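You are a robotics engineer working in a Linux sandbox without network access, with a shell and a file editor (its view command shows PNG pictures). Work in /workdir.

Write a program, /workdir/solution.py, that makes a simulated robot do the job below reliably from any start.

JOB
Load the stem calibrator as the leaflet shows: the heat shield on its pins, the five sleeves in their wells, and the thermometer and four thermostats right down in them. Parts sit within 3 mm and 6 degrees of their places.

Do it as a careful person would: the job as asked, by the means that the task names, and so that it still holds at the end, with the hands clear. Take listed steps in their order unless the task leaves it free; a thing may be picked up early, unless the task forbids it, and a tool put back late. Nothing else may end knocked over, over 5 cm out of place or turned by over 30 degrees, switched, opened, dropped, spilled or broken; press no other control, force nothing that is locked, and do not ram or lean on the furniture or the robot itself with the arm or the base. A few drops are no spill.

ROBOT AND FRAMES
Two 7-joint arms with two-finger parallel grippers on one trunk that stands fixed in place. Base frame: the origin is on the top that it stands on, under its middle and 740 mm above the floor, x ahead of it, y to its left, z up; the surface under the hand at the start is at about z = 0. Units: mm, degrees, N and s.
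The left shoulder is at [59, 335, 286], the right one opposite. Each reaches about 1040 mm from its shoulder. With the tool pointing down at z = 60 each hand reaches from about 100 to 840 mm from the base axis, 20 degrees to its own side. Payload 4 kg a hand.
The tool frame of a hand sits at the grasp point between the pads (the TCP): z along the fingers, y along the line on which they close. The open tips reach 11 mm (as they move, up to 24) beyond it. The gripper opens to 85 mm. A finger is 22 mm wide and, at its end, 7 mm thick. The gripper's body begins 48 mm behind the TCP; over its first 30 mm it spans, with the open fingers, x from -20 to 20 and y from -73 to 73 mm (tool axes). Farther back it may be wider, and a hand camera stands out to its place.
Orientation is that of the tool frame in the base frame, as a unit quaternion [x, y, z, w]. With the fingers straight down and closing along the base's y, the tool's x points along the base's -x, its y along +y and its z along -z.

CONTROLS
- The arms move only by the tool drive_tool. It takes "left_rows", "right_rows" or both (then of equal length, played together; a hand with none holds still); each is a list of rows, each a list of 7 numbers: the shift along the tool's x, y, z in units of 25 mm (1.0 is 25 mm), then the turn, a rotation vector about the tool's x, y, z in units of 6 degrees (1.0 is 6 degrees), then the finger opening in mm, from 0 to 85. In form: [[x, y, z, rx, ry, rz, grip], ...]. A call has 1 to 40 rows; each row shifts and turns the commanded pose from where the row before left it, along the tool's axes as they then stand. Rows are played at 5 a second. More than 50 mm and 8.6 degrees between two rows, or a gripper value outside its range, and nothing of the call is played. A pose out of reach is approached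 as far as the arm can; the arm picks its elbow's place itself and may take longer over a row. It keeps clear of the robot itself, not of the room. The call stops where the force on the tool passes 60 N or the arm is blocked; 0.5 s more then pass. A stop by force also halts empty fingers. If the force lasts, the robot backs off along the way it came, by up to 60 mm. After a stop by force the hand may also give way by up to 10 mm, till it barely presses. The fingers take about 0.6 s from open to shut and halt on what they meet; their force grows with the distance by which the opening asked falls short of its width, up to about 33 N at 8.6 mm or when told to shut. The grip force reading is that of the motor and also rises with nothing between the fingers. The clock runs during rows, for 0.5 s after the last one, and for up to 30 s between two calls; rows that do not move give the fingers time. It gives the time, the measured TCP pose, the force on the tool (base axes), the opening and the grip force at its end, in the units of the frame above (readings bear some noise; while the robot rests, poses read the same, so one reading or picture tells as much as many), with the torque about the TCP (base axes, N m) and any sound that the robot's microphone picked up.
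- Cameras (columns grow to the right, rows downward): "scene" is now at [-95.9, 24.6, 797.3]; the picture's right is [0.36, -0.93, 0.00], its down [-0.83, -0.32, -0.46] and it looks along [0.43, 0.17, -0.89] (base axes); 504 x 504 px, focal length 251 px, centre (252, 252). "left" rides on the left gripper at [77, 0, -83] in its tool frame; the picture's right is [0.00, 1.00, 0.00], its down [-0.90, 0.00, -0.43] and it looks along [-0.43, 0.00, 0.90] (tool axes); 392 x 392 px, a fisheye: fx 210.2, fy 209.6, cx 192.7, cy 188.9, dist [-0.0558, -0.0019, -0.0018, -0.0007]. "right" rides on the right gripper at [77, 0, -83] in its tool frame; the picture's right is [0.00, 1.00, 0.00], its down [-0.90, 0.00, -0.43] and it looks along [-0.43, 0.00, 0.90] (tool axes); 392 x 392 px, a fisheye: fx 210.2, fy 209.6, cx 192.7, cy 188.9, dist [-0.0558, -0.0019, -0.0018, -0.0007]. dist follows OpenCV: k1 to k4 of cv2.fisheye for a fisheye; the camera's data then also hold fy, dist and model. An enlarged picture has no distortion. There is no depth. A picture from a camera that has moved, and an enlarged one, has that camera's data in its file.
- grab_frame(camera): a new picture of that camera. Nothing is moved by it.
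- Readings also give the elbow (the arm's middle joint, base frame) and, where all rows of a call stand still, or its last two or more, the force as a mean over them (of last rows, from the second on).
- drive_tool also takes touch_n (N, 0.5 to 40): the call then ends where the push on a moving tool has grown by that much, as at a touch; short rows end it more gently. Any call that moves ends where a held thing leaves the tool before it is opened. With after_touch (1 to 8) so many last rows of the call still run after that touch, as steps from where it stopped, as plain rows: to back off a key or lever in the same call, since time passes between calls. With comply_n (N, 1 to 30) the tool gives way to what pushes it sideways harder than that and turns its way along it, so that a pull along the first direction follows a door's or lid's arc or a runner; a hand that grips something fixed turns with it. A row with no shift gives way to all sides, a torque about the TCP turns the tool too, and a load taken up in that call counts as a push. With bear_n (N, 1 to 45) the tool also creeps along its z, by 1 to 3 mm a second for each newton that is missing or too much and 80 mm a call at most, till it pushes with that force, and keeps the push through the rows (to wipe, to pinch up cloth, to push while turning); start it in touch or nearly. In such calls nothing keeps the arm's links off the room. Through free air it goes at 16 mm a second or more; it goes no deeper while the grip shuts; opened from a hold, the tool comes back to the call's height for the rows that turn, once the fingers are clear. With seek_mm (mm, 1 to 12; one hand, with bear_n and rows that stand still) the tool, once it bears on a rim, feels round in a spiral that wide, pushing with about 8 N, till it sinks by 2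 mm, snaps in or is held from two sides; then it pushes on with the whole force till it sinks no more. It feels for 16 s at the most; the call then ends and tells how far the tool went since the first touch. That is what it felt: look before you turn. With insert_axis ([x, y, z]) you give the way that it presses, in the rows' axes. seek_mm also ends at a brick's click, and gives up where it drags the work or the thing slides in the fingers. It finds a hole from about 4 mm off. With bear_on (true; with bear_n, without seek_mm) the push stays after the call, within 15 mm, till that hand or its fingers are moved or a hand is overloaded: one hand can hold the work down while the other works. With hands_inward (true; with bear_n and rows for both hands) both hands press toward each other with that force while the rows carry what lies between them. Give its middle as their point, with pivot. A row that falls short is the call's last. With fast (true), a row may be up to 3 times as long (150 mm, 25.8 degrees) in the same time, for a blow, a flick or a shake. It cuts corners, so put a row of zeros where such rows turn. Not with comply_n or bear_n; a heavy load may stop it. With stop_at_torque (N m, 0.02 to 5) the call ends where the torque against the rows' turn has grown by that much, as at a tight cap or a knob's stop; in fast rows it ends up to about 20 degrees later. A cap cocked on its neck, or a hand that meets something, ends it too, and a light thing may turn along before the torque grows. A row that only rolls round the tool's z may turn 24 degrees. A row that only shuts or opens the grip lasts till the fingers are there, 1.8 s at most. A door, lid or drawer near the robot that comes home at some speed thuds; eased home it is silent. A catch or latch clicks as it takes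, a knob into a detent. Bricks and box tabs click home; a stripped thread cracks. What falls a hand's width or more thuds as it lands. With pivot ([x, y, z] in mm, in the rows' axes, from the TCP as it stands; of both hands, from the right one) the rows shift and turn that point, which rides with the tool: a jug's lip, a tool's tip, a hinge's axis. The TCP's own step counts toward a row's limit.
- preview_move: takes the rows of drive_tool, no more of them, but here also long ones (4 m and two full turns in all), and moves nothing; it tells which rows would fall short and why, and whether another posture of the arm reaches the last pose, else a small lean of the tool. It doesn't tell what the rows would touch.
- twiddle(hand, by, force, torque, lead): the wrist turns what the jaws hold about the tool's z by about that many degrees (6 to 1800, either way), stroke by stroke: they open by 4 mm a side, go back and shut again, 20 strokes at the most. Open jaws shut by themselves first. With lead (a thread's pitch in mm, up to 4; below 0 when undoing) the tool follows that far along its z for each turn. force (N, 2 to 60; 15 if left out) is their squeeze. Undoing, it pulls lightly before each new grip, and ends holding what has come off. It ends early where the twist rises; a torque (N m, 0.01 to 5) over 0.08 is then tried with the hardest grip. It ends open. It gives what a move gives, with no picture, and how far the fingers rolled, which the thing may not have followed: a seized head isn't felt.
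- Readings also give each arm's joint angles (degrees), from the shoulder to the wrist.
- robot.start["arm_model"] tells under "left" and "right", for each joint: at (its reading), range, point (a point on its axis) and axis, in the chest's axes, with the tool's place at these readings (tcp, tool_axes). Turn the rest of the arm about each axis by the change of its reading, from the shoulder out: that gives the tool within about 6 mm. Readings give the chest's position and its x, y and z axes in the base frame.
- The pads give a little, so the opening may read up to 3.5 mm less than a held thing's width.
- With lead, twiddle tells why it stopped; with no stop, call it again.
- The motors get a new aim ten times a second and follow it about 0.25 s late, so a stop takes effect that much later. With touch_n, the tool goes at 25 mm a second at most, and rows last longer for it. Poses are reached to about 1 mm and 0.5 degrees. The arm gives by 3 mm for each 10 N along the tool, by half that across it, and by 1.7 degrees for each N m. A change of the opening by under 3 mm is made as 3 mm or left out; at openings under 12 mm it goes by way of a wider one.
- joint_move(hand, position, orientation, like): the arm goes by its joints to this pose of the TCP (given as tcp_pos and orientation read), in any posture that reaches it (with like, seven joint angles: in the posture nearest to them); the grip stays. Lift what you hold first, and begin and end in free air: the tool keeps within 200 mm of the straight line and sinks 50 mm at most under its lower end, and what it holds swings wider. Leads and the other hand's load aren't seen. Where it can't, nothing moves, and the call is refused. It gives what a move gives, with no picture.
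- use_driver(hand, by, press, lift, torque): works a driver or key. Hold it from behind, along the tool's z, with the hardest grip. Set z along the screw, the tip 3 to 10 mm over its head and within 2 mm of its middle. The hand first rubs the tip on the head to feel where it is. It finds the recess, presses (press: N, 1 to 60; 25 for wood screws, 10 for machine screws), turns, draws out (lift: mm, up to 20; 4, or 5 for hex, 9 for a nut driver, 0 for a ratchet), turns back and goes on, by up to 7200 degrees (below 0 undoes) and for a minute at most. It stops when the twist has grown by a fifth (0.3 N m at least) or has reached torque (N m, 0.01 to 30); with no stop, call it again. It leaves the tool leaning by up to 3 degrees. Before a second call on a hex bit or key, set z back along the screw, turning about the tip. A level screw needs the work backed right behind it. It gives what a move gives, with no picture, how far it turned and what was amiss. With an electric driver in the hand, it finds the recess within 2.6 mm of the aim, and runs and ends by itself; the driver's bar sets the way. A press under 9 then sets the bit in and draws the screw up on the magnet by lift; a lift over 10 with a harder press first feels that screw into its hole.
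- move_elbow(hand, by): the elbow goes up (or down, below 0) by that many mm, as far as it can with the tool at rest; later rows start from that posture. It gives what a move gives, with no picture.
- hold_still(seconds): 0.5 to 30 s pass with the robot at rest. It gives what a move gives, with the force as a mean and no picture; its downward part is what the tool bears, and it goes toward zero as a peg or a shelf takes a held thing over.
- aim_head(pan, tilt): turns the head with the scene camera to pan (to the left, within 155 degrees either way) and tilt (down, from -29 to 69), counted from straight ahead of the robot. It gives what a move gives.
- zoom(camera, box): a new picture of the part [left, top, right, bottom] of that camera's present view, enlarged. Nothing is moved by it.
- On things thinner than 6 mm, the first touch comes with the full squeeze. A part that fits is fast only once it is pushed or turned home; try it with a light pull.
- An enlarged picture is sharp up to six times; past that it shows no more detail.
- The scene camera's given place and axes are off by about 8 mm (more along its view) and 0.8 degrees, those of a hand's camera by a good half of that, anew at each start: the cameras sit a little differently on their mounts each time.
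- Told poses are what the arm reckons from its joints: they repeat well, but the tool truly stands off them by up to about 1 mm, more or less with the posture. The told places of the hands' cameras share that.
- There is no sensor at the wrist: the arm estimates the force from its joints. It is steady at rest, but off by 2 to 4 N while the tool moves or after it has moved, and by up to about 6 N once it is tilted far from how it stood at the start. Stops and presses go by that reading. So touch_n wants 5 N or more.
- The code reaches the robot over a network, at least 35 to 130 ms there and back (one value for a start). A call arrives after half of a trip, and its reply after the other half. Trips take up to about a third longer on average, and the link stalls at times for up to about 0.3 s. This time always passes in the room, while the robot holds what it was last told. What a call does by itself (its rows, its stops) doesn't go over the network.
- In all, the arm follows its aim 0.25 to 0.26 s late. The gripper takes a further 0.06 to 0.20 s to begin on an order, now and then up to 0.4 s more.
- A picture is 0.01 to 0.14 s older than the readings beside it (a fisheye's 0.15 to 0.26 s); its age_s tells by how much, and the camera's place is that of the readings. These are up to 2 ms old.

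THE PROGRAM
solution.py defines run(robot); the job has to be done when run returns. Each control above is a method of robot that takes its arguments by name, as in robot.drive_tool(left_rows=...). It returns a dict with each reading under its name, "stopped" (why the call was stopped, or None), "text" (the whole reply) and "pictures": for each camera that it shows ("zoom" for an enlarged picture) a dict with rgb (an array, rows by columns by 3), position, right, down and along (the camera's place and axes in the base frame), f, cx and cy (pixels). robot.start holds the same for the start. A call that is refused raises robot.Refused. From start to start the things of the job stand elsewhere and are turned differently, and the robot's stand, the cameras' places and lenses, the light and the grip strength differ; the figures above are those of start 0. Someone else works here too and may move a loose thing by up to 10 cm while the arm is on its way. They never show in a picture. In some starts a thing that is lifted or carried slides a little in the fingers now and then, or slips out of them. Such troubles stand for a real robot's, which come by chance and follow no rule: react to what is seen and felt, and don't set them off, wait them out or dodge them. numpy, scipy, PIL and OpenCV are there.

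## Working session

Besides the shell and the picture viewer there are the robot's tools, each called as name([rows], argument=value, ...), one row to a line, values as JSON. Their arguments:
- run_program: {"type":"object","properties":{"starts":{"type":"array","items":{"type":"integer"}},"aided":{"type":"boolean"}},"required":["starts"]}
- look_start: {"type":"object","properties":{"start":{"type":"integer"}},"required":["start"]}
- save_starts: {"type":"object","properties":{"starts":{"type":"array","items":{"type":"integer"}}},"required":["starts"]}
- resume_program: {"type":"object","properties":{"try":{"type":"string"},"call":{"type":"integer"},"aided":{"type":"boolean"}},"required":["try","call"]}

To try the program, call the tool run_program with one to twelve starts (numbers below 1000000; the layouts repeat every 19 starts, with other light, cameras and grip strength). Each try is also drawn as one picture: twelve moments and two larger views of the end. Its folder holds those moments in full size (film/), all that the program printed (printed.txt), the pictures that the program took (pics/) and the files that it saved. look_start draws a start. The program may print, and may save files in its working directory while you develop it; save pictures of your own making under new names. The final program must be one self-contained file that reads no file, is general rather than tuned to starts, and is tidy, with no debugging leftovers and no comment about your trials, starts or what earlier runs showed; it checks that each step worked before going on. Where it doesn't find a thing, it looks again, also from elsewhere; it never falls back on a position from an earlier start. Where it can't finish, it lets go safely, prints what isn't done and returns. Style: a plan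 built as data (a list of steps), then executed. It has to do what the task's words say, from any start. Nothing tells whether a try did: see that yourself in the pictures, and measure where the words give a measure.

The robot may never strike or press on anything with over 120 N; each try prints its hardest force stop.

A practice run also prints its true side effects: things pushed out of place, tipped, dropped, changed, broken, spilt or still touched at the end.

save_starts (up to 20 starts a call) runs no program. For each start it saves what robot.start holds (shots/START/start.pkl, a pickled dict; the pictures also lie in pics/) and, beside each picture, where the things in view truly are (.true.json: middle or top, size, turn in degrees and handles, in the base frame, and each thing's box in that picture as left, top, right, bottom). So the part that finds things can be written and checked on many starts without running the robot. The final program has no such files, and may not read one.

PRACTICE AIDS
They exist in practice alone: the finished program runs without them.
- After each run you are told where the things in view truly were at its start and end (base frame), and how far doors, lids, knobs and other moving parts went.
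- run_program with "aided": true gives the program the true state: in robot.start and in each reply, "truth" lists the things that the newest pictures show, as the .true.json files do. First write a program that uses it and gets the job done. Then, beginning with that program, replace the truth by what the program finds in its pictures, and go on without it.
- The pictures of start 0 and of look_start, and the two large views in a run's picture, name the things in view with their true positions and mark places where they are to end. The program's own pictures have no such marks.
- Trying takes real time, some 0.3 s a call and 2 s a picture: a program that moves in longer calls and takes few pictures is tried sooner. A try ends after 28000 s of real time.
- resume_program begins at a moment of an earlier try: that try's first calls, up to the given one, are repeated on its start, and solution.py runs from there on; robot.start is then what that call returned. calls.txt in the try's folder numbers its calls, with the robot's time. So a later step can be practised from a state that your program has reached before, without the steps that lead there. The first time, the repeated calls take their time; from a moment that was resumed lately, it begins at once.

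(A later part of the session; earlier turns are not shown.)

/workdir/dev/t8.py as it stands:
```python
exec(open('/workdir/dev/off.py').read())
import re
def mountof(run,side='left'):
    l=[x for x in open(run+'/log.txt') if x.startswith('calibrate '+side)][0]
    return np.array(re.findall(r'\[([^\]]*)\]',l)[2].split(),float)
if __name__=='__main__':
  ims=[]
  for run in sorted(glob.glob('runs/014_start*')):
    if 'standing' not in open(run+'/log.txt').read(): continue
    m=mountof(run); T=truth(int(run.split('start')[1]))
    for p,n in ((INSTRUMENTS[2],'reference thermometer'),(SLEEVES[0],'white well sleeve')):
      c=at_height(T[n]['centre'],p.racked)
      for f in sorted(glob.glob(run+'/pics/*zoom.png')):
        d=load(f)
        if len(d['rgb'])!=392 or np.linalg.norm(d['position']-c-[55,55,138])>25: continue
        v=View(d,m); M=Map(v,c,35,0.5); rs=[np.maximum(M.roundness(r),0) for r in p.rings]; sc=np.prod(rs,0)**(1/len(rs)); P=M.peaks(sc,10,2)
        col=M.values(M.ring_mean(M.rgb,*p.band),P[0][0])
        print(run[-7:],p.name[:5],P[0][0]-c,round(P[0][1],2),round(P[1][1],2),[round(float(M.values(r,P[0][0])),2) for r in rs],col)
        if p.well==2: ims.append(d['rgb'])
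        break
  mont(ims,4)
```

```bash
cd /workdir && ls . src dev && wc -l src/*.py && cat src/a_imports.py src/b_geom.py src/c_view.py src/c_zdebug.py
```

```text
.:
dev
pics
runs
shots
solution.py
src
start0
tmp

dev:
ba1.py
e1.py
e2.py
e3.py
e4.py
e5.py
e6.py
lib0.py
lib0b.py
m1.py
off.py
r1.py
r2.py
t1.py
t10.py
t2.py
t3.py
t4.py
t5.py
t6.py
t7.py
t8.py
t9.py
vis0.py

src:
a_imports.py
b_geom.py
c_view.py
c_zdebug.py
d_robot.py
e_find.py
f_job.py
   54 src/a_imports.py
   83 src/b_geom.py
  176 src/c_view.py
    4 src/c_zdebug.py
  166 src/d_robot.py
  143 src/e_find.py
  300 src/f_job.py
  926 total
from collections import namedtuple

import cv2
import numpy as np
from scipy.ndimage import gaussian_filter1d
from scipy.spatial.transform import Rotation

# ---------------------------------------------------------------- the things (mm)

# The calibrator. Its x runs along the wells towards the end that has the outer pin.
TOP = 72.0
BLOCK_HALF = np.array([168.0, 45.0])
WELLS = np.array([112.0, 56.0, 0.0, -56.0, -112.0])
WELL_RADIUS = 8.5
PINS = np.array([[138.0, -14.0, 0.0], [-84.0, -14.0, 0.0]])
PIN_HEIGHT = 14.0

SHIELD_HALF = np.array([148.0, 25.0])
SHIELD_THICKNESS = 8.0

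# Sleeves and instruments are a round head on a stem; their origin is the middle of the top face.
# radius, head: the head's radius and height; stem: the stem's radius; rings: radii of the
# circles on the top face; band: where that face shows the colour; racked, seated: its height
# in the rack and in the calibrator; hold: how far above it the TCP is in a grasp.
Part = namedtuple("Part", "name colour well length radius head stem rings band racked seated hold")


def sleeve(name, colour, well, mouth):
    return Part(name, colour, well, 72.0, 13.0, 12.0, 8.0, (13.0, mouth), (8.5, 11.5), 77.0, 92.7, 13.0)


def thermostat(name, colour, well, stem):
    return Part(name, colour, well, 95.0, 16.0, 22.0, stem, (16.0, 13.0, 1.6), (13.8, 15.2), 104.0, 121.3, 6.5)


def thermometer(name, colour, well, stem):
    return Part(name, colour, well, 87.0, 16.0, 14.0, stem, (16.0, 1.6), (13.8, 15.2), 96.0, 113.3, 9.5)


# What goes into which well, as the leaflet shows it.
SLEEVES = [
    sleeve("white sleeve", (200, 194, 182), well=0, mouth=7.3),
    sleeve("green sleeve", (54, 154, 73), well=1, mouth=4.4),
    sleeve("black sleeve", (51, 47, 44), well=2, mouth=5.0),
    sleeve("red sleeve", (204, 49, 39), well=3, mouth=6.6),
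    sleeve("purple sleeve", (116, 69, 144), well=4, mouth=5.6),
]
INSTRUMENTS = [
    thermostat("orange thermostat", (226, 132, 78), well=0, stem=4.5),
    thermostat("blue thermostat", (100, 124, 190), well=1, stem=1.8),
    thermometer("reference thermometer", (150, 150, 150), well=2, stem=2.3),
    thermostat("yellow thermostat", (228, 195, 91), well=3, stem=3.8),
    thermostat("green thermostat", (93, 165, 101), well=4, stem=3.0),
]

# ---------------------------------------------------------------- geometry

UP = np.array([0.0, 0.0, 1.0])


def unit(v):
    return v / np.maximum(np.linalg.norm(v, axis=-1, keepdims=True), 1e-12)


def turn(degrees):
    """Rotation matrix of a rotation vector that is given in degrees."""
    return Rotation.from_rotvec(np.radians(degrees)).as_matrix()


def angle_between(a, b):
    return np.degrees(np.arccos(np.clip(unit(a) @ unit(b), -1, 1)))


def level(v):
    return unit(np.array([v[0], v[1], 0.0]))


def at_height(p, z):
    return np.array([p[0], p[1], z], float)


def axes(x, z):
    """Right-handed axes with exactly this z and about this x."""
    z = unit(z)
    y = unit(np.cross(z, x))
    return np.column_stack([np.cross(y, z), y, z])


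class Pose:
    """A place p and axes R."""

    def __init__(self, p, R):
        self.p, self.R = np.array(p, float), np.array(R, float)

    def __matmul__(self, other):
        return Pose(self.point(other.p), self.R @ other.R)

    def point(self, local):
        return self.p + np.asarray(local, float) @ self.R.T

    def local(self, point):
        return (np.asarray(point, float) - self.p) @ self.R

    def inverse(self):
        return Pose(-self.p @ self.R, self.R.T)

    def shifted(self, by):
        return Pose(self.p + by, self.R)

    def at_height(self, z):
        return Pose(at_height(self.p, z), self.R)

    def nudged(self, x):
        """Shifted by x[:3] (mm) and turned by x[3:6] (degrees), in its own axes."""
        return self @ Pose(x[:3], turn(x[3:6]))

    def turn_to(self, other):
        return np.degrees(Rotation.from_matrix(self.R.T @ other.R).as_rotvec())


def circle(centre, radius, count=36, start=0.0, stop=360.0):
    """Points and tangents of a circle (or arc) that lies across the z axis."""
    a = np.radians(start + (stop - start) * (np.arange(count) + 0.5) / count)
    out = np.column_stack([np.cos(a), np.sin(a), 0 * a])
    return np.asarray(centre, float) + radius * out, np.cross(UP, out)


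def segment(a, b, count):
    """Points and tangents of a straight edge."""
    a, b = np.array(a, float), np.array(b, float)
    t = (np.arange(count)[:, None] + 0.5) / count
    return a + t * (b - a), np.tile(unit(b - a), (count, 1))


def join(curves):
    return tuple(np.vstack(column) for column in zip(*curves))


# ---------------------------------------------------------------- pictures

class View:
    """A picture with its camera; mount corrects the camera's told pose."""

    def __init__(self, picture, mount):
        self.picture, self.rgb = picture, np.asarray(picture["rgb"], np.float32)
        self.told = Pose(picture["position"], np.column_stack(
            [picture["right"], picture["down"], picture["along"]]))
        self.pose = self.told.nudged(mount)
        self.focal = np.array([picture["f"], picture.get("fy", picture["f"])])
        self.centre = np.array([picture["cx"], picture["cy"]]) - 0.5
        self.dist = picture["dist"] if picture.get("model") == "fisheye" else None

    def remounted(self, mount):
        return View(self.picture, mount)

    def pixels(self, local):
        """Where points, given in the camera's axes, lie in the picture."""
        x, depth = local[..., :2], local[..., 2:]
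        if self.dist is None:
            return x / np.maximum(depth, 1e-3) * self.focal + self.centre
        r = np.linalg.norm(x, axis=-1, keepdims=True) + 1e-9
        t = np.minimum(np.arctan2(r, depth), 1.45)
        t = t * (1 + sum(k * t ** (2 * i + 2) for i, k in enumerate(self.dist)))
        return x / r * t * self.focal + self.centre

    def towards(self, point, height):
        """Where the line of sight to the point has this height."""
        ray = point - self.pose.p
        return self.pose.p + ray * (height - self.pose.p[2]) / ray[2]

    def inside(self, local):
        uv = self.pixels(local)
        return (uv.min(-1) > 1) & (uv.max(-1) < len(self.rgb) - 2)

    def sample(self, local):
        uv = self.pixels(local).astype(np.float32)
        return cv2.remap(self.rgb, uv[..., 0], uv[..., 1], cv2.INTER_LINEAR,
                         borderMode=cv2.BORDER_REPLICATE)

    def colours(self, points):
        return self.sample(self.pose.local(points)[None])[0]

    def pixel_size(self, local):
        return np.median(np.linalg.norm(local, axis=-1)) / self.focal[0]

    def box(self, points):
        """The square of this picture that holds the points, for a zoom."""
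        size = len(self.rgb)
        uv = np.clip(self.pixels(self.pose.local(points)), 0, size)
        low, high = uv.min(0), uv.max(0)
        side = int(np.clip((high - low).max(), size / 6 + 1, 0.75 * size))
        corner = np.clip((low + high - side) / 2, 0, size - side).astype(int)
        return [int(v) for v in (*corner, *(corner + side))]


class Map:
    """A view redrawn as seen from straight above, true to scale at one height."""

    def __init__(self, view, centre, half, step):
        ticks = np.arange(-half, half + step / 2, step)
        x, y = np.meshgrid(ticks, ticks)
        self.points = np.dstack([x, y, 0 * x]) + centre
        local = view.pose.local(self.points)
        self.view, self.step, self.origin = view, step, self.points[0, 0]
        self.rgb, self.seen = view.sample(local), view.inside(local)

    def ring(self, inner, outer):
        """Kernel that averages over a ring, with the bearing of each of its cells."""
        n = int(np.ceil(outer / self.step)) + 1
        y, x = np.mgrid[-n:n + 1, -n:n + 1] * self.step
        r = np.hypot(x, y)
        cover = np.clip(np.minimum(r - inner, outer - r) / self.step + 0.5, 0, 1)
        return (cover / cover.sum()).astype(np.float32), np.arctan2(y, x).astype(np.float32)

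    def ring_mean(self, image, inner, outer):
        return cv2.filter2D(image, -1, self.ring(inner, outer)[0])

    def roundness(self, radius):
        """For each cell, how well the edges round it follow a circle of this radius (0 to 1)."""
        image = cv2.GaussianBlur(np.log(self.rgb + 12), (0, 0), 0.8)
        gy, gx = np.gradient(image, self.step, axis=(0, 1))
        a, b = (gx * gx - gy * gy).sum(-1), (2 * gx * gy).sum(-1)
        scale = np.hypot(a, b) + 0.04 ** 2
        ring, bearing = self.ring(radius - 0.8, radius + 0.8)
        return (cv2.filter2D(a / scale, -1, ring * np.cos(2 * bearing))
                + cv2.filter2D(b / scale, -1, ring * np.sin(2 * bearing))) * self.seen

    def peaks(self, score, apart, count):
        """The highest peaks of a score as (point, height), best first."""
        n = 2 * int(apart / self.step) + 1
        rows, columns = np.nonzero((score >= cv2.dilate(score, np.ones((n, n), np.uint8))) & (score > 0))
        order = np.argsort(-score[rows, columns])[:count]
        return [(self.points[rows[i], columns[i]], float(score[rows[i], columns[i]])) for i in order]

    def values(self, image, points):
        cells = np.rint((points - self.origin)[..., :2] / self.step).astype(int)
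        cells = np.clip(cells, 0, len(image) - 1)
        return image[cells[..., 1], cells[..., 0]]


def light(rgb):
    return (rgb / 255) ** 2.2


def edge_slopes(view, points, tangents, reach):
    """Colour profiles across a curve: offsets, directions, colours and their slopes."""
    step = 0.5 * view.pixel_size(points)
    count = int(reach / step) + 6
    offsets = np.arange(-count, count + 1) * step
    across = unit(np.cross(points, tangents))
    line = points[:, None] + across[:, None] * offsets[None, :, None]
    return offsets, across, view.sample(line), view.inside(line).all(1)


def find_edges(view, points, tangents, reach, feature):
    """Offsets (mm) to the best edge across each point of a curve, and a weight for each.

    With a feature, the edge is where it falls towards the outside of the curve;
    without one, any change of colour counts.
    """
    offsets, across, colours, seen = edge_slopes(view, points, tangents, reach)

    def slope(values):
        if feature is None:
            return np.linalg.norm(gaussian_filter1d(values, 2, axis=1, order=1), axis=-1)
        return -gaussian_filter1d(feature(values), 2, axis=1, order=1)

    rough, fine = slope(np.log(colours + 20)), slope(light(colours))
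    best = (rough * np.exp(-0.5 * (offsets / reach) ** 2) * (np.abs(offsets) <= reach)).argmax(1)
    close = np.abs(np.arange(len(offsets)) - best[:, None]) <= 5
    share = np.maximum(fine, 0) ** 2 * close + 1e-15 * close
    strength = np.maximum(rough[np.arange(len(best)), best], 0)
    weight = seen * strength ** 2 / (strength ** 2 + 0.012 ** 2)
    return (share @ offsets) / share.sum(1), across, weight


def fit_edges(views, model, spread, reaches, feature=None):
    """Fit the parameters x of a model to the edges in the views.

    model(x, view) gives points and tangents in the camera's axes; x starts at zero
    and is expected within spread. Returns x, and for each view how far each point
    lies off its edge (mm; infinite where none is seen).
    """
    spread = np.asarray(spread, float)
    x = np.zeros(len(spread))
    for reach in reaches:
        planes, weights = [], []
        for view in views:
            points, tangents = model(x, view)
            offset, across, weight = find_edges(view, points, tangents, reach, feature)
            planes.append(unit(np.cross(points + across * offset[:, None], tangents)))
            weights.append(weight)
        planes, weights = np.vstack(planes), np.concatenate(weights)

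        def misses(x):
            return (np.vstack([model(x, view)[0] for view in views]) * planes).sum(1)

        miss = misses(x)
        slopes = np.column_stack([(misses(x + 1e-3 * e) - miss) / 1e-3 for e in np.eye(len(x))])
        change = np.zeros(len(x))
        for scale in np.geomspace(reach, max(reach / 8, 0.15), 8):
            w = weights / (1 + ((miss + slopes @ change) / scale) ** 2) ** 2 / 0.5 ** 2
            change = -np.linalg.solve(slopes.T * w @ slopes + np.diag(spread ** -2),
                                      slopes.T @ (w * miss) + x * spread ** -2)
        x = x + change
    return x, np.where(weights > 0.4, np.abs(misses(x)), np.inf).reshape(len(views), -1)


def seen_from(camera, pose, curve):
    """A curve that is fixed to a pose, in the axes of a camera."""
    relative = camera.inverse() @ pose
    return relative.point(curve[0]), curve[1] @ relative.R.T

np.set_printoptions(suppress=True, precision=2, linewidth=200)
LOG = []
def note(*a):
    LOG.append(" ".join(str(np.round(x, 2)) if isinstance(x, (float, np.floating)) else str(x) for x in a))
```

```bash
cd /workdir && cat src/d_robot.py
```

```text
# ---------------------------------------------------------------- the robot

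OPEN = 85.0
CLEAR = 150.0  # height of the TCP from which an empty hand passes over the calibrator and the racks
HOMES = {"left": ((350.0, 520.0, 390.0), (0.0, 4.0, 35.0, 89.0, -2.0, 87.0, 37.0)),
         "right": ((300.0, -300.0, 400.0), (25.0, -11.0, 14.0, 99.0, 2.0, 92.0, -12.0))}


class Trouble(Exception):
    """A step has not worked."""


def pointing_down(heading):
    """Tool axes with the fingers down and the camera towards the heading."""
    return axes(heading, -UP)


def finger_reach(opening):
    """How far the fingertips stand beyond the TCP."""
    return np.interp(opening, [26, 32, 50, 60, 70, 85], [23.9, 23.4, 20.9, 18.7, 16.2, 10.6])


def mirrored(x, y, z):
    return [(x, y, z), (x, -y, z), (-x, y, z), (-x, -y, z)]


def fingertips(opening):
    return mirrored(11, opening / 2, finger_reach(opening)) + mirrored(11, opening / 2 + 7, finger_reach(opening))


def knuckles(opening):
    return mirrored(20, opening / 2 + 30.5, -31)


class Body:
    """The robot with its latest readings."""

    def __init__(self, robot):
        self.robot, self.readings = robot, robot.start

    def call(self, control, **arguments):
        try:
            reply = getattr(self.robot, control)(**arguments)
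        except self.robot.Refused as refusal:
            raise Trouble(f"{control} was refused: {refusal}") from None
        self.readings = {**self.readings, **reply}
        return reply


class Camera:
    def __init__(self, body, name):
        self.body, self.name, self.mount = body, name, np.zeros(6)

    def look(self):
        return View(self.body.call("grab_frame", camera=self.name)["pictures"][self.name], self.mount)

    def zoom(self, view, points):
        """An enlarged picture of the part of the present view that holds the points."""
        reply = self.body.call("zoom", camera=self.name, box=view.box(points))
        return View(reply["pictures"]["zoom"], self.mount)


class Arm:
    """One arm; aim is the pose that it was last told to take."""

    def __init__(self, body, side):
        self.body, self.side = body, side
        self.camera = Camera(body, side)
        self.aim, self.grip = self.pose, OPEN

    def reading(self, name):
        return self.body.readings[f"{self.side}_{name}"]

    @property
    def pose(self):
        return Pose(self.reading("tcp_pos"), Rotation.from_quat(self.reading("orientation")).as_matrix())

    def rows(self, goals, step, spin_step=8.0):
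        rows, here = [], self.aim
        for goal in goals:
            shift, spin = goal.p - here.p, here.turn_to(goal)
            count = int(np.ceil(max(np.linalg.norm(shift) / step, np.linalg.norm(spin) / spin_step, 1)))
            for i in range(count):
                along = shift @ here.R @ turn(spin * i / count)
                rows.append([float(v) for v in (*along / count / 25, *spin / count / 6, self.grip)])
            here = goal
        return rows

    def drive(self, goals, step=40.0, rest=2, **options):
        """Go through the goals in straight lines. Returns why the arm stopped short, or None."""
        rows = self.rows(goals, step) + [[0.0] * 6 + [float(self.grip)]] * rest
        for first in range(0, len(rows), 40):
            reply = self.body.call("drive_tool", **{f"{self.side}_rows": rows[first:first + 40]}, **options)
            if reply["stopped"]:
                self.aim = self.pose
                return reply["stopped"]
        self.aim = goals[-1] if goals else self.aim
        return None

    def miss(self, goal):
        return np.linalg.norm(self.pose.p - goal.p), np.linalg.norm(self.pose.turn_to(goal))

    def move(self, *goals, step=40.0, within=12.0):
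        """A move through free air, which has to arrive."""
        stopped = self.drive(goals, step)
        if stopped:
            raise Trouble(f"the {self.side} arm was stopped: {stopped}")
        distance, angle = self.miss(goals[-1])
        if distance > 1.5 or angle > 0.8:
            self.aim = self.pose
        if distance > within:
            raise Trouble(f"the {self.side} arm does not reach {np.round(goals[-1].p)}")

    def settle(self, goal):
        """Come to the goal as closely as the arm can."""
        self.move(goal, step=15.0)
        for _ in range(2):
            distance, angle = self.miss(goal)
            if distance < 0.65 and angle < 0.5:
                return
            self.move(Pose(self.aim.p + goal.p - self.pose.p, goal.R), step=15.0)

    def travel(self, goal, over=CLEAR, **options):
        """Up, across and down to the goal, with the TCP no lower than over on the way."""
        height = max(self.aim.p[2], goal.p[2], over)
        self.move(self.aim.at_height(height), goal.at_height(height), goal, **options)

    def feel(self, goal, step=2.5):
        """Go slowly to the goal, or until something is touched. Returns whether it was."""
        return self.drive([goal], step, rest=1, touch_n=7) is not None

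    def reaches(self, *goals):
        rows = self.rows(goals, step=150.0, spin_step=30.0)
        text = self.body.call("preview_move", **{f"{self.side}_rows": rows})["text"]
        note("preview", text)
        return "every row is in reach" in text

    def fingers(self, opening):
        self.grip = opening
        self.drive([], rest=5)

    def grasp(self, width):
        """Shut on a thing of this width. Returns whether it is held."""
        self.fingers(width - 16)
        return self.holds(width)

    def holds(self, width):
        return abs(self.reading("gripper_width") - width) < 4

    def look_at(self, point, heading, offset):
        """A picture from where the point lies at this offset from the TCP, or as near to that as can be."""
        R = pointing_down(heading)
        self.travel(Pose(point - R @ offset, R), within=np.inf)
        return self.camera.look()

    def park(self):
        """Go out of the way, with the joints in the middle of their ranges."""
        place, joints = HOMES[self.side]
        home = Pose(place, pointing_down(np.array([1.0, 0.0, 0.0])))
        if self.miss(home)[0] > 10:
            self.travel(Pose(home.p, self.aim.R), within=np.inf)
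        self.body.call("joint_move", hand=self.side, position=list(place), like=list(joints),
                       orientation=Rotation.from_matrix(home.R).as_quat().tolist())
        self.aim = self.pose
```

```bash
cd /workdir && cat src/e_find.py
```

```text
# ---------------------------------------------------------------- finding things

def dark(rgb):
    return -rgb.mean(-1)


def warm(rgb):
    return rgb[..., 0] - 0.7 * rgb[..., 2]


def pale(rgb):
    return np.log(rgb[..., 2] + 12)


def ochre(rgb):
    return np.log((rgb[..., 0] + 12) / (rgb[..., 2] + 12))


def find_row(top, feature, least):
    """The pose of five holes in a row, as in the calibrator and the shield, or None."""
    image = feature(top.rgb)
    score = (top.ring_mean(image, 11, 17) - top.ring_mean(image, -1, 6)) * top.seen
    bearings = circle([0, 0, 0], 1, 180, -45, 135)[0]
    ways = np.vstack([bearings * scale for scale in np.linspace(0.9, 1.1, 11)])
    best = None
    for middle, _ in top.peaks(score, 20, 40):
        holes = top.values(score, middle + ways[:, None] * WELLS[:, None])
        quality = np.sort(holes, 1)[:, :3].mean(1)
        if quality.max() > least:
            least, way = quality.max(), ways[quality.argmax()]
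            eye = top.view.pose.p
            best = Pose(eye + (middle - eye) / np.linalg.norm(way), axes(way, UP))
    return best


def about_turn(pose):
    return pose @ Pose([0, 0, 0], turn([0, 0, 180]))


def spot_contrast(views, pose, feature):
    """How much the places of the pins differ from what lies round them."""
    def contrast(view, pin):
        middle, around = (pose.point(circle(pin, radius, 12)[0]) for radius in (1.2, 6.5))
        if not view.inside(view.pose.local(around)).all():
            return 0.0
        return abs(np.median(feature(view.colours(around))) - feature(view.colours(middle)).mean())

    return np.mean([contrast(view, pin) for view in views for pin in PINS])


def right_way_round(views, pose, feature):
    return max(pose, about_turn(pose), key=lambda way: spot_contrast(views, way, feature))


def fit_calibrator(views, guess):
    """The calibrator's pose and the camera's true place on the hand, from views of the bare wells."""
    def model(x, view):
        wells = join([circle([u, 0, 0], WELL_RADIUS + x[9]) for u in WELLS])
        return seen_from(view.told.nudged(x[:6]), placed(x), wells)

    def placed(x):
        return guess.nudged([x[6], x[7], 0, 0, 0, x[8]])

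    x, misses = fit_edges(views, model, [5, 5, 5, 0.5, 0.5, 0.5, 10, 10, 2, 0.5], (9, 7, 4, 2, 1.2, 1.2), dark)
    return placed(x), x[:6], (misses < 0.5).mean()


def shield_edges():
    length, width = SHIELD_HALF
    corners = [(-length, -width, 0), (length, -width, 0), (length, width, 0), (-length, width, 0)]
    holes = [circle([u, 0, 0], 9.1) for u in WELLS] + [circle(pin, 3.1, 12) for pin in PINS]
    return join([(points, -tangents) for points, tangents in holes]
                + [segment(corners[i - 1], corners[i], 50 if i % 2 else 12) for i in range(4)])


def fit_shield(views, guess, reaches=(8, 5, 3, 2, 1.2, 1.2)):
    """The pose of the shield's top face, or None if a view does not bear it out."""
    edges = shield_edges()
    x, misses = fit_edges(views, lambda x, view: seen_from(view.pose, guess.nudged(x), edges),
                          [8, 8, 8, 10, 5, 5], reaches, warm)
    note("fit_shield", x, (misses < 0.6).mean(1))
    return guess.nudged(x) if (misses < 0.6).mean(1).min() > 0.35 else None


def spot_shield(view, near, half):
    """The shield in one picture, at about the height of the point near."""
    row = find_row(Map(view, near, half, 1.5), ochre, 0.15)
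    return row and right_way_round([view], fit_shield([view], row) or row, ochre)


def family(part):
    return SLEEVES if part in SLEEVES else INSTRUMENTS


def unlike(part, rgb, white):
    """How unlike the part's colour a seen one is; glare may wash a colour out."""
    def hue(colour):
        red, green, blue = np.log(np.asarray(colour, float) + 12)
        return np.array([red - green, blue - green])

    own, seen = hue(part.colour), hue(rgb) - hue(white)
    strength = np.clip(seen @ own / (own @ own + 1e-9), 0.5, 1.6)
    shade = abs(np.log((max(rgb) + 12) / (max(part.colour) + 12))) if part in SLEEVES else 0.0
    return np.hypot(np.linalg.norm(seen - strength * own), 0.3 * shade)


def spot_heads(view, part, near, half):
    """The middles of the upright heads that look like this part's, best first."""
    top = Map(view, near, half, 0.5)
    score = np.prod([np.maximum(top.roundness(radius), 0) for radius in part.rings], 0) ** (1 / len(part.rings))
    bands = top.ring_mean(top.rgb, *part.band)
    dials = top.ring_mean(top.rgb, 3, 11) if part in INSTRUMENTS else np.ones_like(bands)

    def likest(point):
        return min(family(part), key=lambda other: unlike(other, top.values(bands, point), top.values(dials, point)))

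    return [point for point, quality in top.peaks(score, 10, 30) if quality > 0.5 and likest(point) == part]


def part_edges(part, eye, whole):
    """The edges of a part that show from the eye, which is given in the part's axes."""
    curves = [circle([0, 0, 0], radius, 36 if radius > 8 else 18) for radius in part.rings if radius > 2]
    if whole:
        bearing, distance = np.degrees(np.arctan2(eye[1], eye[0])), np.hypot(eye[0], eye[1])
        curves.append(circle([0, 0, -part.head], part.radius, 16, bearing - 50, bearing + 50))
        hidden = part.head + 4 + part.radius * (eye[2] + part.head) / (distance - part.radius)
        for side in (1, -1):
            flank = turn([0, 0, bearing + side * np.degrees(np.arccos(part.stem / distance))])[:, 0] * part.stem
            curves.append(segment(flank - hidden * UP, flank - (part.length - 3) * UP, 14))
        curves.append(circle([0, 0, 1 - part.length], part.stem, 16, bearing - 70, bearing + 70))
    return join(curves)


def fit_part(view, part, guess, spread, reaches, whole):
    """A part's pose from its top face or from all of it, and the share of its edges that are seen."""
    def model(x, view):
        pose = guess.nudged([*x, 0])
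        return seen_from(view.pose, pose, part_edges(part, pose.local(view.pose.p), whole))

    x, misses = fit_edges([view], model, spread, reaches)
    return guess.nudged([*x, 0]), (misses < 0.4).mean()
```

```bash
cd /workdir && cat src/f_job.py dev/r1.py
```

```text
# ---------------------------------------------------------------- the job

HEAD_AIMS = [(15, 62), (-30, 55), (60, 55), (15, 40)]
# Views of the wells that calibrate a hand's camera: turn of the hand, place of the wells from the TCP.
CALIBRATION_VIEWS = [(0, (-20, 0, 130)), (45, (20, 0, 100)), (0, (20, 40, 100)),
                     (0, (20, -40, 100)), (-45, (20, 0, 100))]
SHIELD_OPENING = 58.0
CARRY = 128.0  # height of a stem's tip while it is carried


class Job:
    def __init__(self, robot):
        self.body = Body(robot)
        self.head = Camera(self.body, "scene")
        self.left, self.right = Arm(self.body, "left"), Arm(self.body, "right")
        self.block = None  # the calibrator, as last measured
        self.blocks = {}   # the calibrator as each arm reckons it
        self.places = {}   # where the shield and each part were last seen

    @property
    def heading(self):
        """The way along the wells that leads away from the robot."""
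        way = self.block.R[:, 0]
        return way if way @ self.block.p > 0 else -way

    def floor(self, points):
        """The height of the bench or the calibrator under each point."""
        over = (np.abs(self.block.local(points)[..., :2]) < BLOCK_HALF + 2).all(-1)
        return np.where(over, TOP, 0.0)

    # ---- looking about

    def park(self):
        self.right.park()
        self.left.park()

    def overviews(self):
        """Wide pictures from the head, each with the point of the bench in its middle."""
        for pan, tilt in HEAD_AIMS:
            self.body.call("aim_head", pan=pan, tilt=tilt)
            view = self.head.look()
            ray = view.pose.R[:, 2]
            middle = view.pose.p - ray * view.pose.p[2] / ray[2]
            yield self.head.zoom(view, circle(middle, 420)[0]), middle

    def find_calibrator(self):
        for view, middle in self.overviews():
            row = find_row(Map(view, at_height(middle, TOP), 450, 1.5), pale, 0.7)
            if row:
                self.block = Pose(view.towards(row.p, TOP), row.R)
                self.places["shield"] = spot_shield(view, at_height(middle, 15), 450)
                return
        raise Trouble("the calibrator is not to be seen")

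    def calibrate(self, side):
        """Measure the calibrator with one hand's camera, and that camera's place on the hand."""
        arm = getattr(self, side)
        views = []
        for angle, offset in CALIBRATION_VIEWS:
            views.append(arm.look_at(self.block.p, turn([0, 0, angle]) @ self.heading, offset))
        for view in views:
            guess = find_row(Map(view, self.block.p, 170, 1.0), pale, 0.4)
            if guess:
                block, mount, quality = fit_calibrator(views, Pose(view.towards(guess.p, TOP), guess.R))
                note("calibrate", side, block.p, block.R[:, 0], mount, quality)
                if quality > 0.6:
                    break
        else:
            raise Trouble(f"the {side} camera does not make out the wells")
        arm.camera.mount = mount
        views = [view.remounted(mount) for view in views]
        note("pins", spot_contrast(views, block, pale), spot_contrast(views, about_turn(block), pale))
        if not self.blocks:
            self.head.mount[:3] = (block.p - self.block.p) @ self.head.look().told.R
        self.block = self.blocks[side] = right_way_round(views, block, pale)

    # ---- the shield

    def shield_guesses(self):
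        if self.places["shield"]:
            yield self.places["shield"].p
        self.park()
        for view, middle in self.overviews():
            for height in (15, TOP + 15):
                shield = spot_shield(view, at_height(middle, height), 450)
                if shield:
                    yield shield.p

    def find_shield(self):
        """The shield's pose, from two pictures of the right hand."""
        arm = self.right
        for guess in self.shield_guesses():
            for _ in range(3):
                first = arm.look_at(guess, self.heading, (30, 40, 140))
                rough = spot_shield(first, guess, 280)
                if not rough:
                    break
                second = arm.look_at(rough.p, self.heading, (20, -30, 110))
                shield = fit_shield([first, second], rough)
                if shield:
                    self.places["shield"] = right_way_round([first, second], shield, ochre)
                    return self.places["shield"]
                guess = rough.p
        raise Trouble("the shield is not to be seen")

    def shield_grasps(self, shield):
        """Grasps across the shield that keep the hand off the bench and the calibrator, best first."""
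        along = shield.R[:, 0] * np.sign(shield.R[:, 0] @ self.heading)
        width = 2 * SHIELD_HALF[1]
        tips = fingertips(width) + fingertips(SHIELD_OPENING)
        options = [(lean, u) for lean in (0, 4, -4, 7, -7, 10, -10) for u in (0, 25, -25, 50, -50)]
        for lean, u in sorted(options, key=lambda option: 12 * abs(option[0]) + abs(option[1])):
            R = axes(along, -shield.R[:, 2]) @ turn([lean, 0, 0])
            depth = SHIELD_THICKNESS - 1.5 + SHIELD_HALF[1] * abs(np.sin(np.radians(lean)))
            grasp = Pose(shield.point([u, 0, -depth]) - R[:, 2] * finger_reach(width), R)
            rise = max(0.0, (self.floor(grasp.point(tips)) + 1 - grasp.point(tips)[:, 2]).max())
            grasp = grasp.shifted(rise * UP)
            wide = grasp.point(knuckles(SHIELD_OPENING))
            if rise < 3.5 and (wide[:, 2] > self.floor(wide) + 2).all():
                note("shield grasp", lean, u, rise)
                yield grasp

    def pick_shield(self, shield):
        arm = self.right
        for grasp, _ in zip(self.shield_grasps(shield), range(4)):
            arm.grip = SHIELD_OPENING
            above = grasp.nudged([0, 0, -70, 0, 0, 0])
            arm.travel(above, over=above.p[2] + 30)
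            if not self.shield_still_at(shield):
                raise Trouble("the shield has been moved")
            arm.settle(grasp.nudged([0, 0, -20, 0, 0, 0]))
            arm.feel(grasp)
            note("shield down", arm.pose.p - grasp.p)
            if arm.miss(grasp)[0] < 2.5 and arm.grasp(2 * SHIELD_HALF[1]):
                return arm.pose.inverse() @ shield
            arm.fingers(SHIELD_OPENING)
            arm.move(above)
        raise Trouble("the shield cannot be grasped")

    def shield_still_at(self, shield):
        now = fit_shield([self.right.camera.look()], shield, (3, 2, 1.2))
        return now and np.linalg.norm(now.p - shield.p) < 2.5

    def shield_in_hand(self, held):
        """Where the shield is in the right hand now; held is where it was."""
        arm = self.right
        if not arm.holds(2 * SHIELD_HALF[1]):
            raise Trouble("the shield has slipped out of the hand")
        view, expected = arm.camera.look(), arm.pose @ held
        shield = fit_shield([view], expected) or spot_shield(view, expected.p, 200)
        if not shield:
            raise Trouble("the shield is not seen in the hand")
        note("held", held.local((arm.pose.inverse() @ shield).p), held.turn_to(arm.pose.inverse() @ shield))
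        return arm.pose.inverse() @ shield

    def place_shield(self, held):
        arm, seat = self.right, self.shield_seat()
        lying = arm.pose @ held
        ends = lying.point([[SHIELD_HALF[0], 0, 0], [-SHIELD_HALF[0], 0, 0]])
        near, far = sorted(ends, key=np.linalg.norm)
        off_post = level(far - near) * np.clip(130 - np.linalg.norm(near[:2]), 0, 25)
        lifted = arm.aim.shifted(off_post + 30 * UP)
        arm.move(arm.aim.shifted(8 * UP), lifted, step=10.0)
        over = seat.shifted(45 * UP) @ held.inverse()
        arm.travel(over, over=over.p[2], step=20.0)
        for _ in range(4):
            for gap in (22, 18):
                held = self.shield_in_hand(held)
                arm.settle(seat.shifted((gap - 2) * UP + 2 * UP) @ held.inverse())
            arm.feel(arm.aim.shifted(-22 * UP), step=2.0)
            height = (arm.pose @ held).p[2] - seat.p[2]
            note("shield placed", seat.local((arm.pose @ held).p), arm.reading("wrist_force"))
            if height < PIN_HEIGHT - 4.5:
                arm.fingers(SHIELD_OPENING + 4)
                arm.move(arm.aim.shifted(50 * UP), step=15.0)
                self.places["shield"] = seat
                return
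            arm.move(arm.aim.shifted(15 * UP), step=10.0)
        raise Trouble("the shield does not go onto its pins")

    def shield_seat(self):
        return self.blocks["right"].shifted(SHIELD_THICKNESS * UP)

    def fit_heat_shield(self):
        for _ in range(6):
            shield, seat = self.find_shield(), self.shield_seat()
            note("shield at", shield.p, seat.local(shield.p), seat.turn_to(shield))
            if np.linalg.norm(shield.p - seat.p) < 2 and np.linalg.norm(seat.turn_to(shield)) < 2:
                self.right.park()
                return
            try:
                self.place_shield(self.pick_shield(shield))
            except Trouble as trouble:
                print("trying again:", trouble)
        raise Trouble("the shield is not on its pins")

    # ---- sleeves and instruments

    def tiles(self):
        """Close pictures from the head, beyond the calibrator's ends first, each with its middle."""
        spots = [(u, v, 0) for v in (0, 250, -250) for u in (290, -290, 0)]
        for pan, tilt in HEAD_AIMS[:2]:
            self.body.call("aim_head", pan=pan, tilt=tilt)
            view = self.head.look()
            for middle in self.block.point(spots):
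                yield self.head.zoom(view, circle(middle, 150)[0]), middle

    def survey(self, parts):
        """Find with the head the rack in which these parts stand."""
        for view, middle in self.tiles():
            heads = {part: spot_heads(view, part, at_height(middle, part.racked), 160) for part in parts}
            found = {part: places[0] for part, places in heads.items() if places}
            if len(found) > len(parts) / 2:
                self.places.update(found)
            if all(part in self.places for part in parts):
                return
        raise Trouble("not to be seen: " + ", ".join(part.name for part in parts if part not in self.places))

    def seat(self, part):
        return at_height(self.blocks["left"].point([WELLS[part.well], 0, 0]), part.seated)

    def heading_for(self, part, place):
        """The hand's heading, along the wells if it can be, with which it gets to the part."""
        for angle in (0, -20, 20, -45, 45, -70):
            heading = turn([0, 0, angle]) @ self.heading
            grasp = Pose(place + part.hold * UP, pointing_down(heading))
            if self.left.reaches(grasp.at_height(CLEAR + 20), grasp):
                return heading
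        raise Trouble(f"the {part.name} is out of reach")

    def see_standing(self, part, near, heading):
        """The middle of the part's top, if the left hand sees it stand near this point."""
        arm = self.left
        view = arm.look_at(near, heading, (0, 0, 55))
        view = arm.camera.zoom(view, circle(near, 45)[0])
        for head in spot_heads(view, part, near, 35):
            pose, quality = fit_part(view, part, Pose(head, np.eye(3)), [2, 2, 0.1, 0.1, 0.1], (1.5, 0.8), False)
            note("standing", part.name, pose.p - near, quality)
            if quality > 0.5:
                return pose.p
        return None

    def part_in_hand(self, part, held):
        """Where the part is in the left hand now; held is where it was."""
        arm = self.left
        if not arm.holds(2 * part.radius):
            raise Trouble(f"the {part.name} has slipped out of the hand")
        expected = arm.pose @ held
        outline = np.vstack([circle([0, 0, 0], part.radius + 12)[0], circle([0, 0, -part.length], 25)[0]])
        view = arm.camera.zoom(arm.camera.look(), expected.point(outline))
        pose, quality = fit_part(view, part, expected, [3, 1, 3, 1, 5], (3, 2, 1.2, 0.8, 0.6), True)
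        note("in hand", part.name, expected.local(pose.p), expected.turn_to(pose), quality)
        return arm.pose.inverse() @ pose

    def pick_part(self, part, place, heading):
        arm = self.left
        grasp = Pose(place + part.hold * UP, pointing_down(heading))
        arm.settle(grasp.shifted(22 * UP))
        arm.feel(grasp, step=5.0)
        if arm.miss(grasp)[0] > 2.5 or not arm.grasp(2 * part.radius):
            raise Trouble(f"the {part.name} cannot be grasped")
        held = arm.pose.inverse() @ Pose(place, axes(heading, UP))
        arm.move(arm.aim.shifted((CARRY + part.length - place[2]) * UP), step=12.0)
        return held

    def insert_part(self, part, held):
        arm = self.left
        seat = Pose(self.seat(part), axes(arm.aim.R[:, 0], UP))
        arm.move(seat.at_height(CARRY + part.length) @ held.inverse(), step=25.0)
        held = self.part_in_hand(part, held)
        mouth = TOP + SHIELD_THICKNESS if part in SLEEVES else SLEEVES[0].seated
        arm.settle(seat.at_height(mouth + part.length + 3) @ held.inverse())
        note("aimed", seat.local((arm.pose @ held).point([0, 0, -part.length])), arm.reading("wrist_force"))
        arm.feel(arm.aim.shifted((part.seated - 6 - (arm.pose @ held).p[2]) * UP))
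        note("down", seat.local((arm.pose @ held).p), arm.reading("wrist_force"))
        arm.fingers(2 * part.radius + 14)

    def load(self, part):
        arm = self.left
        for _ in range(3):
            arm.grip = 2 * part.radius + 14
            try:
                heading = self.heading_for(part, self.places[part])
                place = self.see_standing(part, self.places[part], heading)
                if place is None:
                    print("LOST", part.name)
                    self.park(); self.dump()
                    return
                self.insert_part(part, self.pick_part(part, place, heading))
                if self.see_standing(part, self.seat(part), heading) is not None:
                    return
                print("not seen seated", part.name)
            except Trouble as trouble:
                print("trying again:", part.name, trouble, self.left.pose.p)
                arm.camera.look()

    def dump(self):
        for v, _ in zip(self.tiles(), range(3)): pass

def run(robot):
    job = Job(robot)
    try:
        job.park()
        job.find_calibrator()
        job.calibrate("left"); job.left.park()
        job.calibrate("right")
        job.fit_heat_shield()
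        job.survey(SLEEVES)
        job.survey(INSTRUMENTS)
        for part in SLEEVES + INSTRUMENTS:
            job.load(part)
        job.park()
    except Trouble as t:
        print("gave up", t)
    finally:
        open("log.txt","w").write("\n".join(LOG))
```

```bash
cd /workdir && ls runs runs/014* | head -80; cat dev/off.py; cat dev/t10.py; cat runs/014*start0*/log.txt | head -60
```

```text
runs:
002_start1
003_start0
004_start1
004_start1007
004_start11
004_start13
004_start14
004_start18
004_start19
004_start2
004_start20
004_start3
004_start4
004_start55555
005_start1
006_start1
007_start1
008_start1
009_start1
010_start0
010_start1
010_start2
010_start3
010_start4
010_start5
010_start6
010_start7
010_start8
010_start9
011_start10
011_start11
011_start12
011_start13
011_start14
011_start15
011_start16
011_start17
011_start18
012_start13
013_start1
014_start0
014_start10
014_start13
014_start15
014_start2
014_start3
014_start4
014_start5
014_start6
014_start7
014_start8
014_start9
015_start2
016_start2

runs/014_start0:
calls.txt
film
film.png
log.txt
pics
printed.txt
solution.py

runs/014_start10:
calls.txt
film
film.png
log.txt
pics
printed.txt
solution.py

runs/014_start13:
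calls.txt
film
film.png
log.txt
pics
import glob, json, time, os, sys, pickle
for f in sorted(glob.glob('/workdir/src/*.py')): exec(open(f).read())
np.set_printoptions(suppress=True,precision=2,linewidth=200)
def load(png):
    d=json.load(open(png[:-4]+'.json')); d={k:(np.array(v) if isinstance(v,list) else v) for k,v in d.items()}
    d['rgb']=cv2.imread(png)[...,::-1].copy(); return d
def zooms(i): return sorted(glob.glob(f'/workdir/runs/01[01]_start{i}/pics/*zoom.png'))
def truth(i): return {t['name']:t for t in json.load(open(f'/workdir/shots/{i%19}/pics/000_scene.true.json'))['things']}
def draw(v,curves,k=2,col=(0,255,255)):
    im=cv2.resize(v.rgb.astype(np.uint8),None,fx=k,fy=k,interpolation=cv2.INTER_CUBIC)
    for P in curves:
        for u in v.pixels(v.pose.local(P)): cv2.circle(im,tuple(int(a) for a in ((np.clip(u,-99,999)+.5)*k-.5)*16),12,col,-1,cv2.LINE_AA,4)
    return im
def mont(ims,n,out='/workdir/tmp/a.png'):
    h=max(i.shape[0] for i in ims); w=max(i.shape[1] for i in ims); M=np.zeros((h*((len(ims)+n-1)//n),w*n,3),np.uint8)
    for j,i in enumerate(ims): M[j//n*h:j//n*h+i.shape[0],j%n*w:j%n*w+i.shape[1]]=i if i.ndim==3 else i[...,None]
    cv2.imwrite(out,M[...,::-1])
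exec(open('/workdir/dev/off.py').read())
exec(open('/workdir/dev/t8.py').read().split("if __name__")[0].split("\n",1)[1])
def tname(T,p): return [k for k in T if k.split()[0]==p.name.split()[0] and k.split()[-1]==p.name.split()[-1]][0]
def margin(v,p,c,half):
    M=Map(v,c,half,0.5); sc=np.prod([np.maximum(M.roundness(r),0) for r in p.rings],0)**(1/len(p.rings)); P=M.peaks(sc,10,1)
    if not P or P[0][1]<.45: return None
    pt=P[0][0]; b=M.values(M.ring_mean(M.rgb,*p.band),pt); w=M.values(M.ring_mean(M.rgb,3,11),pt) if p in INSTRUMENTS else np.ones(3)
    return round(float(min(unlike(o,b,w) for o in family(p) if o!=p)-unlike(p,b,w)),2),round(P[0][1],2)
R={}
for i in range(19):
    T=truth(i); z=zooms(i)
    for p in SLEEVES+INSTRUMENTS:
        R.setdefault((p.name,'scene'),[]).append(margin(View(load(z[2 if p in SLEEVES else 3]),np.zeros(6)),p,at_height(T[tname(T,p)]['centre'],p.racked),27))
for run in sorted(glob.glob('runs/014_start*')):
    if 'standing' not in open(run+'/log.txt').read(): continue
    m=mountof(run); k=int(run.split('start')[1]); T=truth(k); Z=[load(f) for f in sorted(glob.glob(run+'/pics/*zoom.png'))]
    B=np.array([262,92,0.])+(35.4 if k%19 in(0,10) else 0)
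    for p in SLEEVES+INSTRUMENTS:
        for c in (at_height(T[tname(T,p)]['centre'],p.racked),at_height(B+WELLS[p.well]*.7071,p.seated)):
            for d in Z:
                if len(d['rgb'])==392 and np.linalg.norm(d['position']-c-[55,55,138])<20:
                    r=margin(View(d,m),p,c,8)
                    if r: R.setdefault((p.name,'hand'),[]).append(r)
for k,a in R.items(): b=np.array([x for x in a if x]); print(k,len(a),len(b),np.sort(b[:,0])[:3],np.sort(b[:,1])[:3])
fit_shield [-1.87  0.41 10.16  1.54  2.79  0.28] [0.93]
calibrate left [297.23 127.59  72.  ] [0.71 0.71 0.  ] [-3.23  1.04  6.41 -0.3   0.05 -0.14] 1.0
pins 0.69 0.03
calibrate right [296.92 127.67  72.  ] [0.71 0.71 0.  ] [ 1.11 -1.06  0.25  0.21 -0.17 -0.11] 0.98
pins 0.6 0.02
fit_shield [ 0.2  -1.05  6.7   1.07  2.43 -0.33] [0.87]
fit_shield [-0.03  0.09 -0.09 -0.74  0.    0.02] [0.88 0.93]
shield at [179.66 147.28  17.58] [-68.94  96.86 -62.42] [0.24 2.44 4.14]
shield grasp -10 25 1.15
fit_shield [-0.6   0.11 -0.41 -0.32  0.23  0.02] [0.94]
shield down [-0.64 -0.14  0.68]
fit_shield [-0.23  1.86  0.34 -0.31  0.28  0.24] [0.69]
held [-0.23  1.86  0.34] [-0.31  0.28  0.24]
fit_shield [-0.06 -0.06 -0.3  -0.34  0.03  0.06] [0.72]
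held [-0.06 -0.06 -0.3 ] [-0.34  0.03  0.06]
shield placed [-0.35 -0.37  5.15] [-0.8, -1.7, 1.3]
fit_shield [-1.36 -0.54 -4.56  2.26  0.19 -0.44] [0.77]
fit_shield [ 0.03 -0.22 -0.33 -5.73  0.3  -0.05] [0.7 0.8]
shield at [297.14 127.91  79.45] [ 0.32  0.02 -0.55] [-3.48  0.5  -0.04]
shield grasp 0 0 2.07
fit_shield [-0.37  0.09  0.49  4.9  -0.45 -0.04] [0.91]
shield down [-0.21  0.19  0.3 ]
fit_shield [-0.33  0.45  0.5   3.22 -0.15 -0.03] [0.61]
held [-0.33  0.45  0.5 ] [ 3.22 -0.15 -0.03]
fit_shield [ 0.16  0.12  0.31 -0.3   0.03  0.14] [0.73]
held [0.16 0.12 0.31] [-0.3   0.03  0.14]
shield placed [ 0.17 -0.02  0.03] [-0.7, 0.3, 1.6]
fit_shield [-0.53 -0.4  -0.1   2.    0.17 -0.48] [0.8]
fit_shield [-0.12 -0.1  -0.39 -5.09  0.17  0.02] [0.73 0.82]
shield at [297.32 127.37  79.51] [ 0.07 -0.5  -0.49] [-3.1   0.35 -0.02]
shield grasp 0 0 1.78
fit_shield [ 0.02  0.2   0.7   6.6  -0.22 -0.03] [0.89]
shield down [ 0.37 -1.08  1.14]
fit_shield [-0.13 -0.3   0.32  3.05 -0.08  0.02] [0.61]
held [-0.13 -0.3   0.32] [ 3.05 -0.08  0.02]
fit_shield [-0.18  0.49  0.29 -0.45  0.01  0.02] [0.75]
held [-0.18  0.49  0.29] [-0.45  0.01  0.02]
shield placed [0.11 0.01 0.23] [-0.7, -1.1, 6.7]
fit_shield [-0.27  1.69 -0.53  0.94  0.45  0.55] [0.74]
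fit_shield [-0.08  0.17 -0.02 -3.75  0.08  0.08] [0.72 0.87]
shield at [297.36 127.75  79.45] [ 0.37 -0.26 -0.55] [-2.81  0.53  0.08]
shield grasp 0 0 1.72
fit_shield [-0.23 -0.02  0.47  5.81 -0.41 -0.13] [0.88]
shield down [ 0.34 -1.04  0.35]
fit_shield [-0.42 -0.39  0.5   2.88 -0.29  0.01] [0.61]
held [-0.42 -0.39  0.5 ] [ 2.88 -0.29  0.01]
fit_shield [-0.27 -0.12  0.29 -0.2  -0.06 -0.04] [0.72]
held [-0.27 -0.12  0.29] [-0.2  -0.06 -0.04]
shield placed [-0.27 -0.02  0.07] [0.2, 1.7, 1.1]
fit_shield [ 0.57 -0.71 -0.14  2.96  0.26 -0.48] [0.81]
fit_shield [-0.13 -0.25 -0.48 -5.76  0.23  0.01] [0.74 0.81]
shield at [296.9  127.83  79.37] [ 0.09  0.13 -0.63] [-2.8   0.5  -0.02]
shield grasp 0 0 1.78
fit_shield [ 0.26  0.36  0.83  3.71 -0.43 -0.03] [0.91]
shield down [-0.49  0.28  0.17]
fit_shield [ 0.03  0.31  0.61  2.46 -0.13  0.05] [0.61]
held [0.03 0.31 0.61] [ 2.46 -0.13  0.05]
fit_shield [-0.13  0.21 -0.16 -0.15 -0.14 -0.03] [0.74]
held [-0.13  0.21 -0.16] [-0.15 -0.14 -0.03]
shield placed [-0.21 -0.    0.01] [-0.6, 0.5, 0.3]
```

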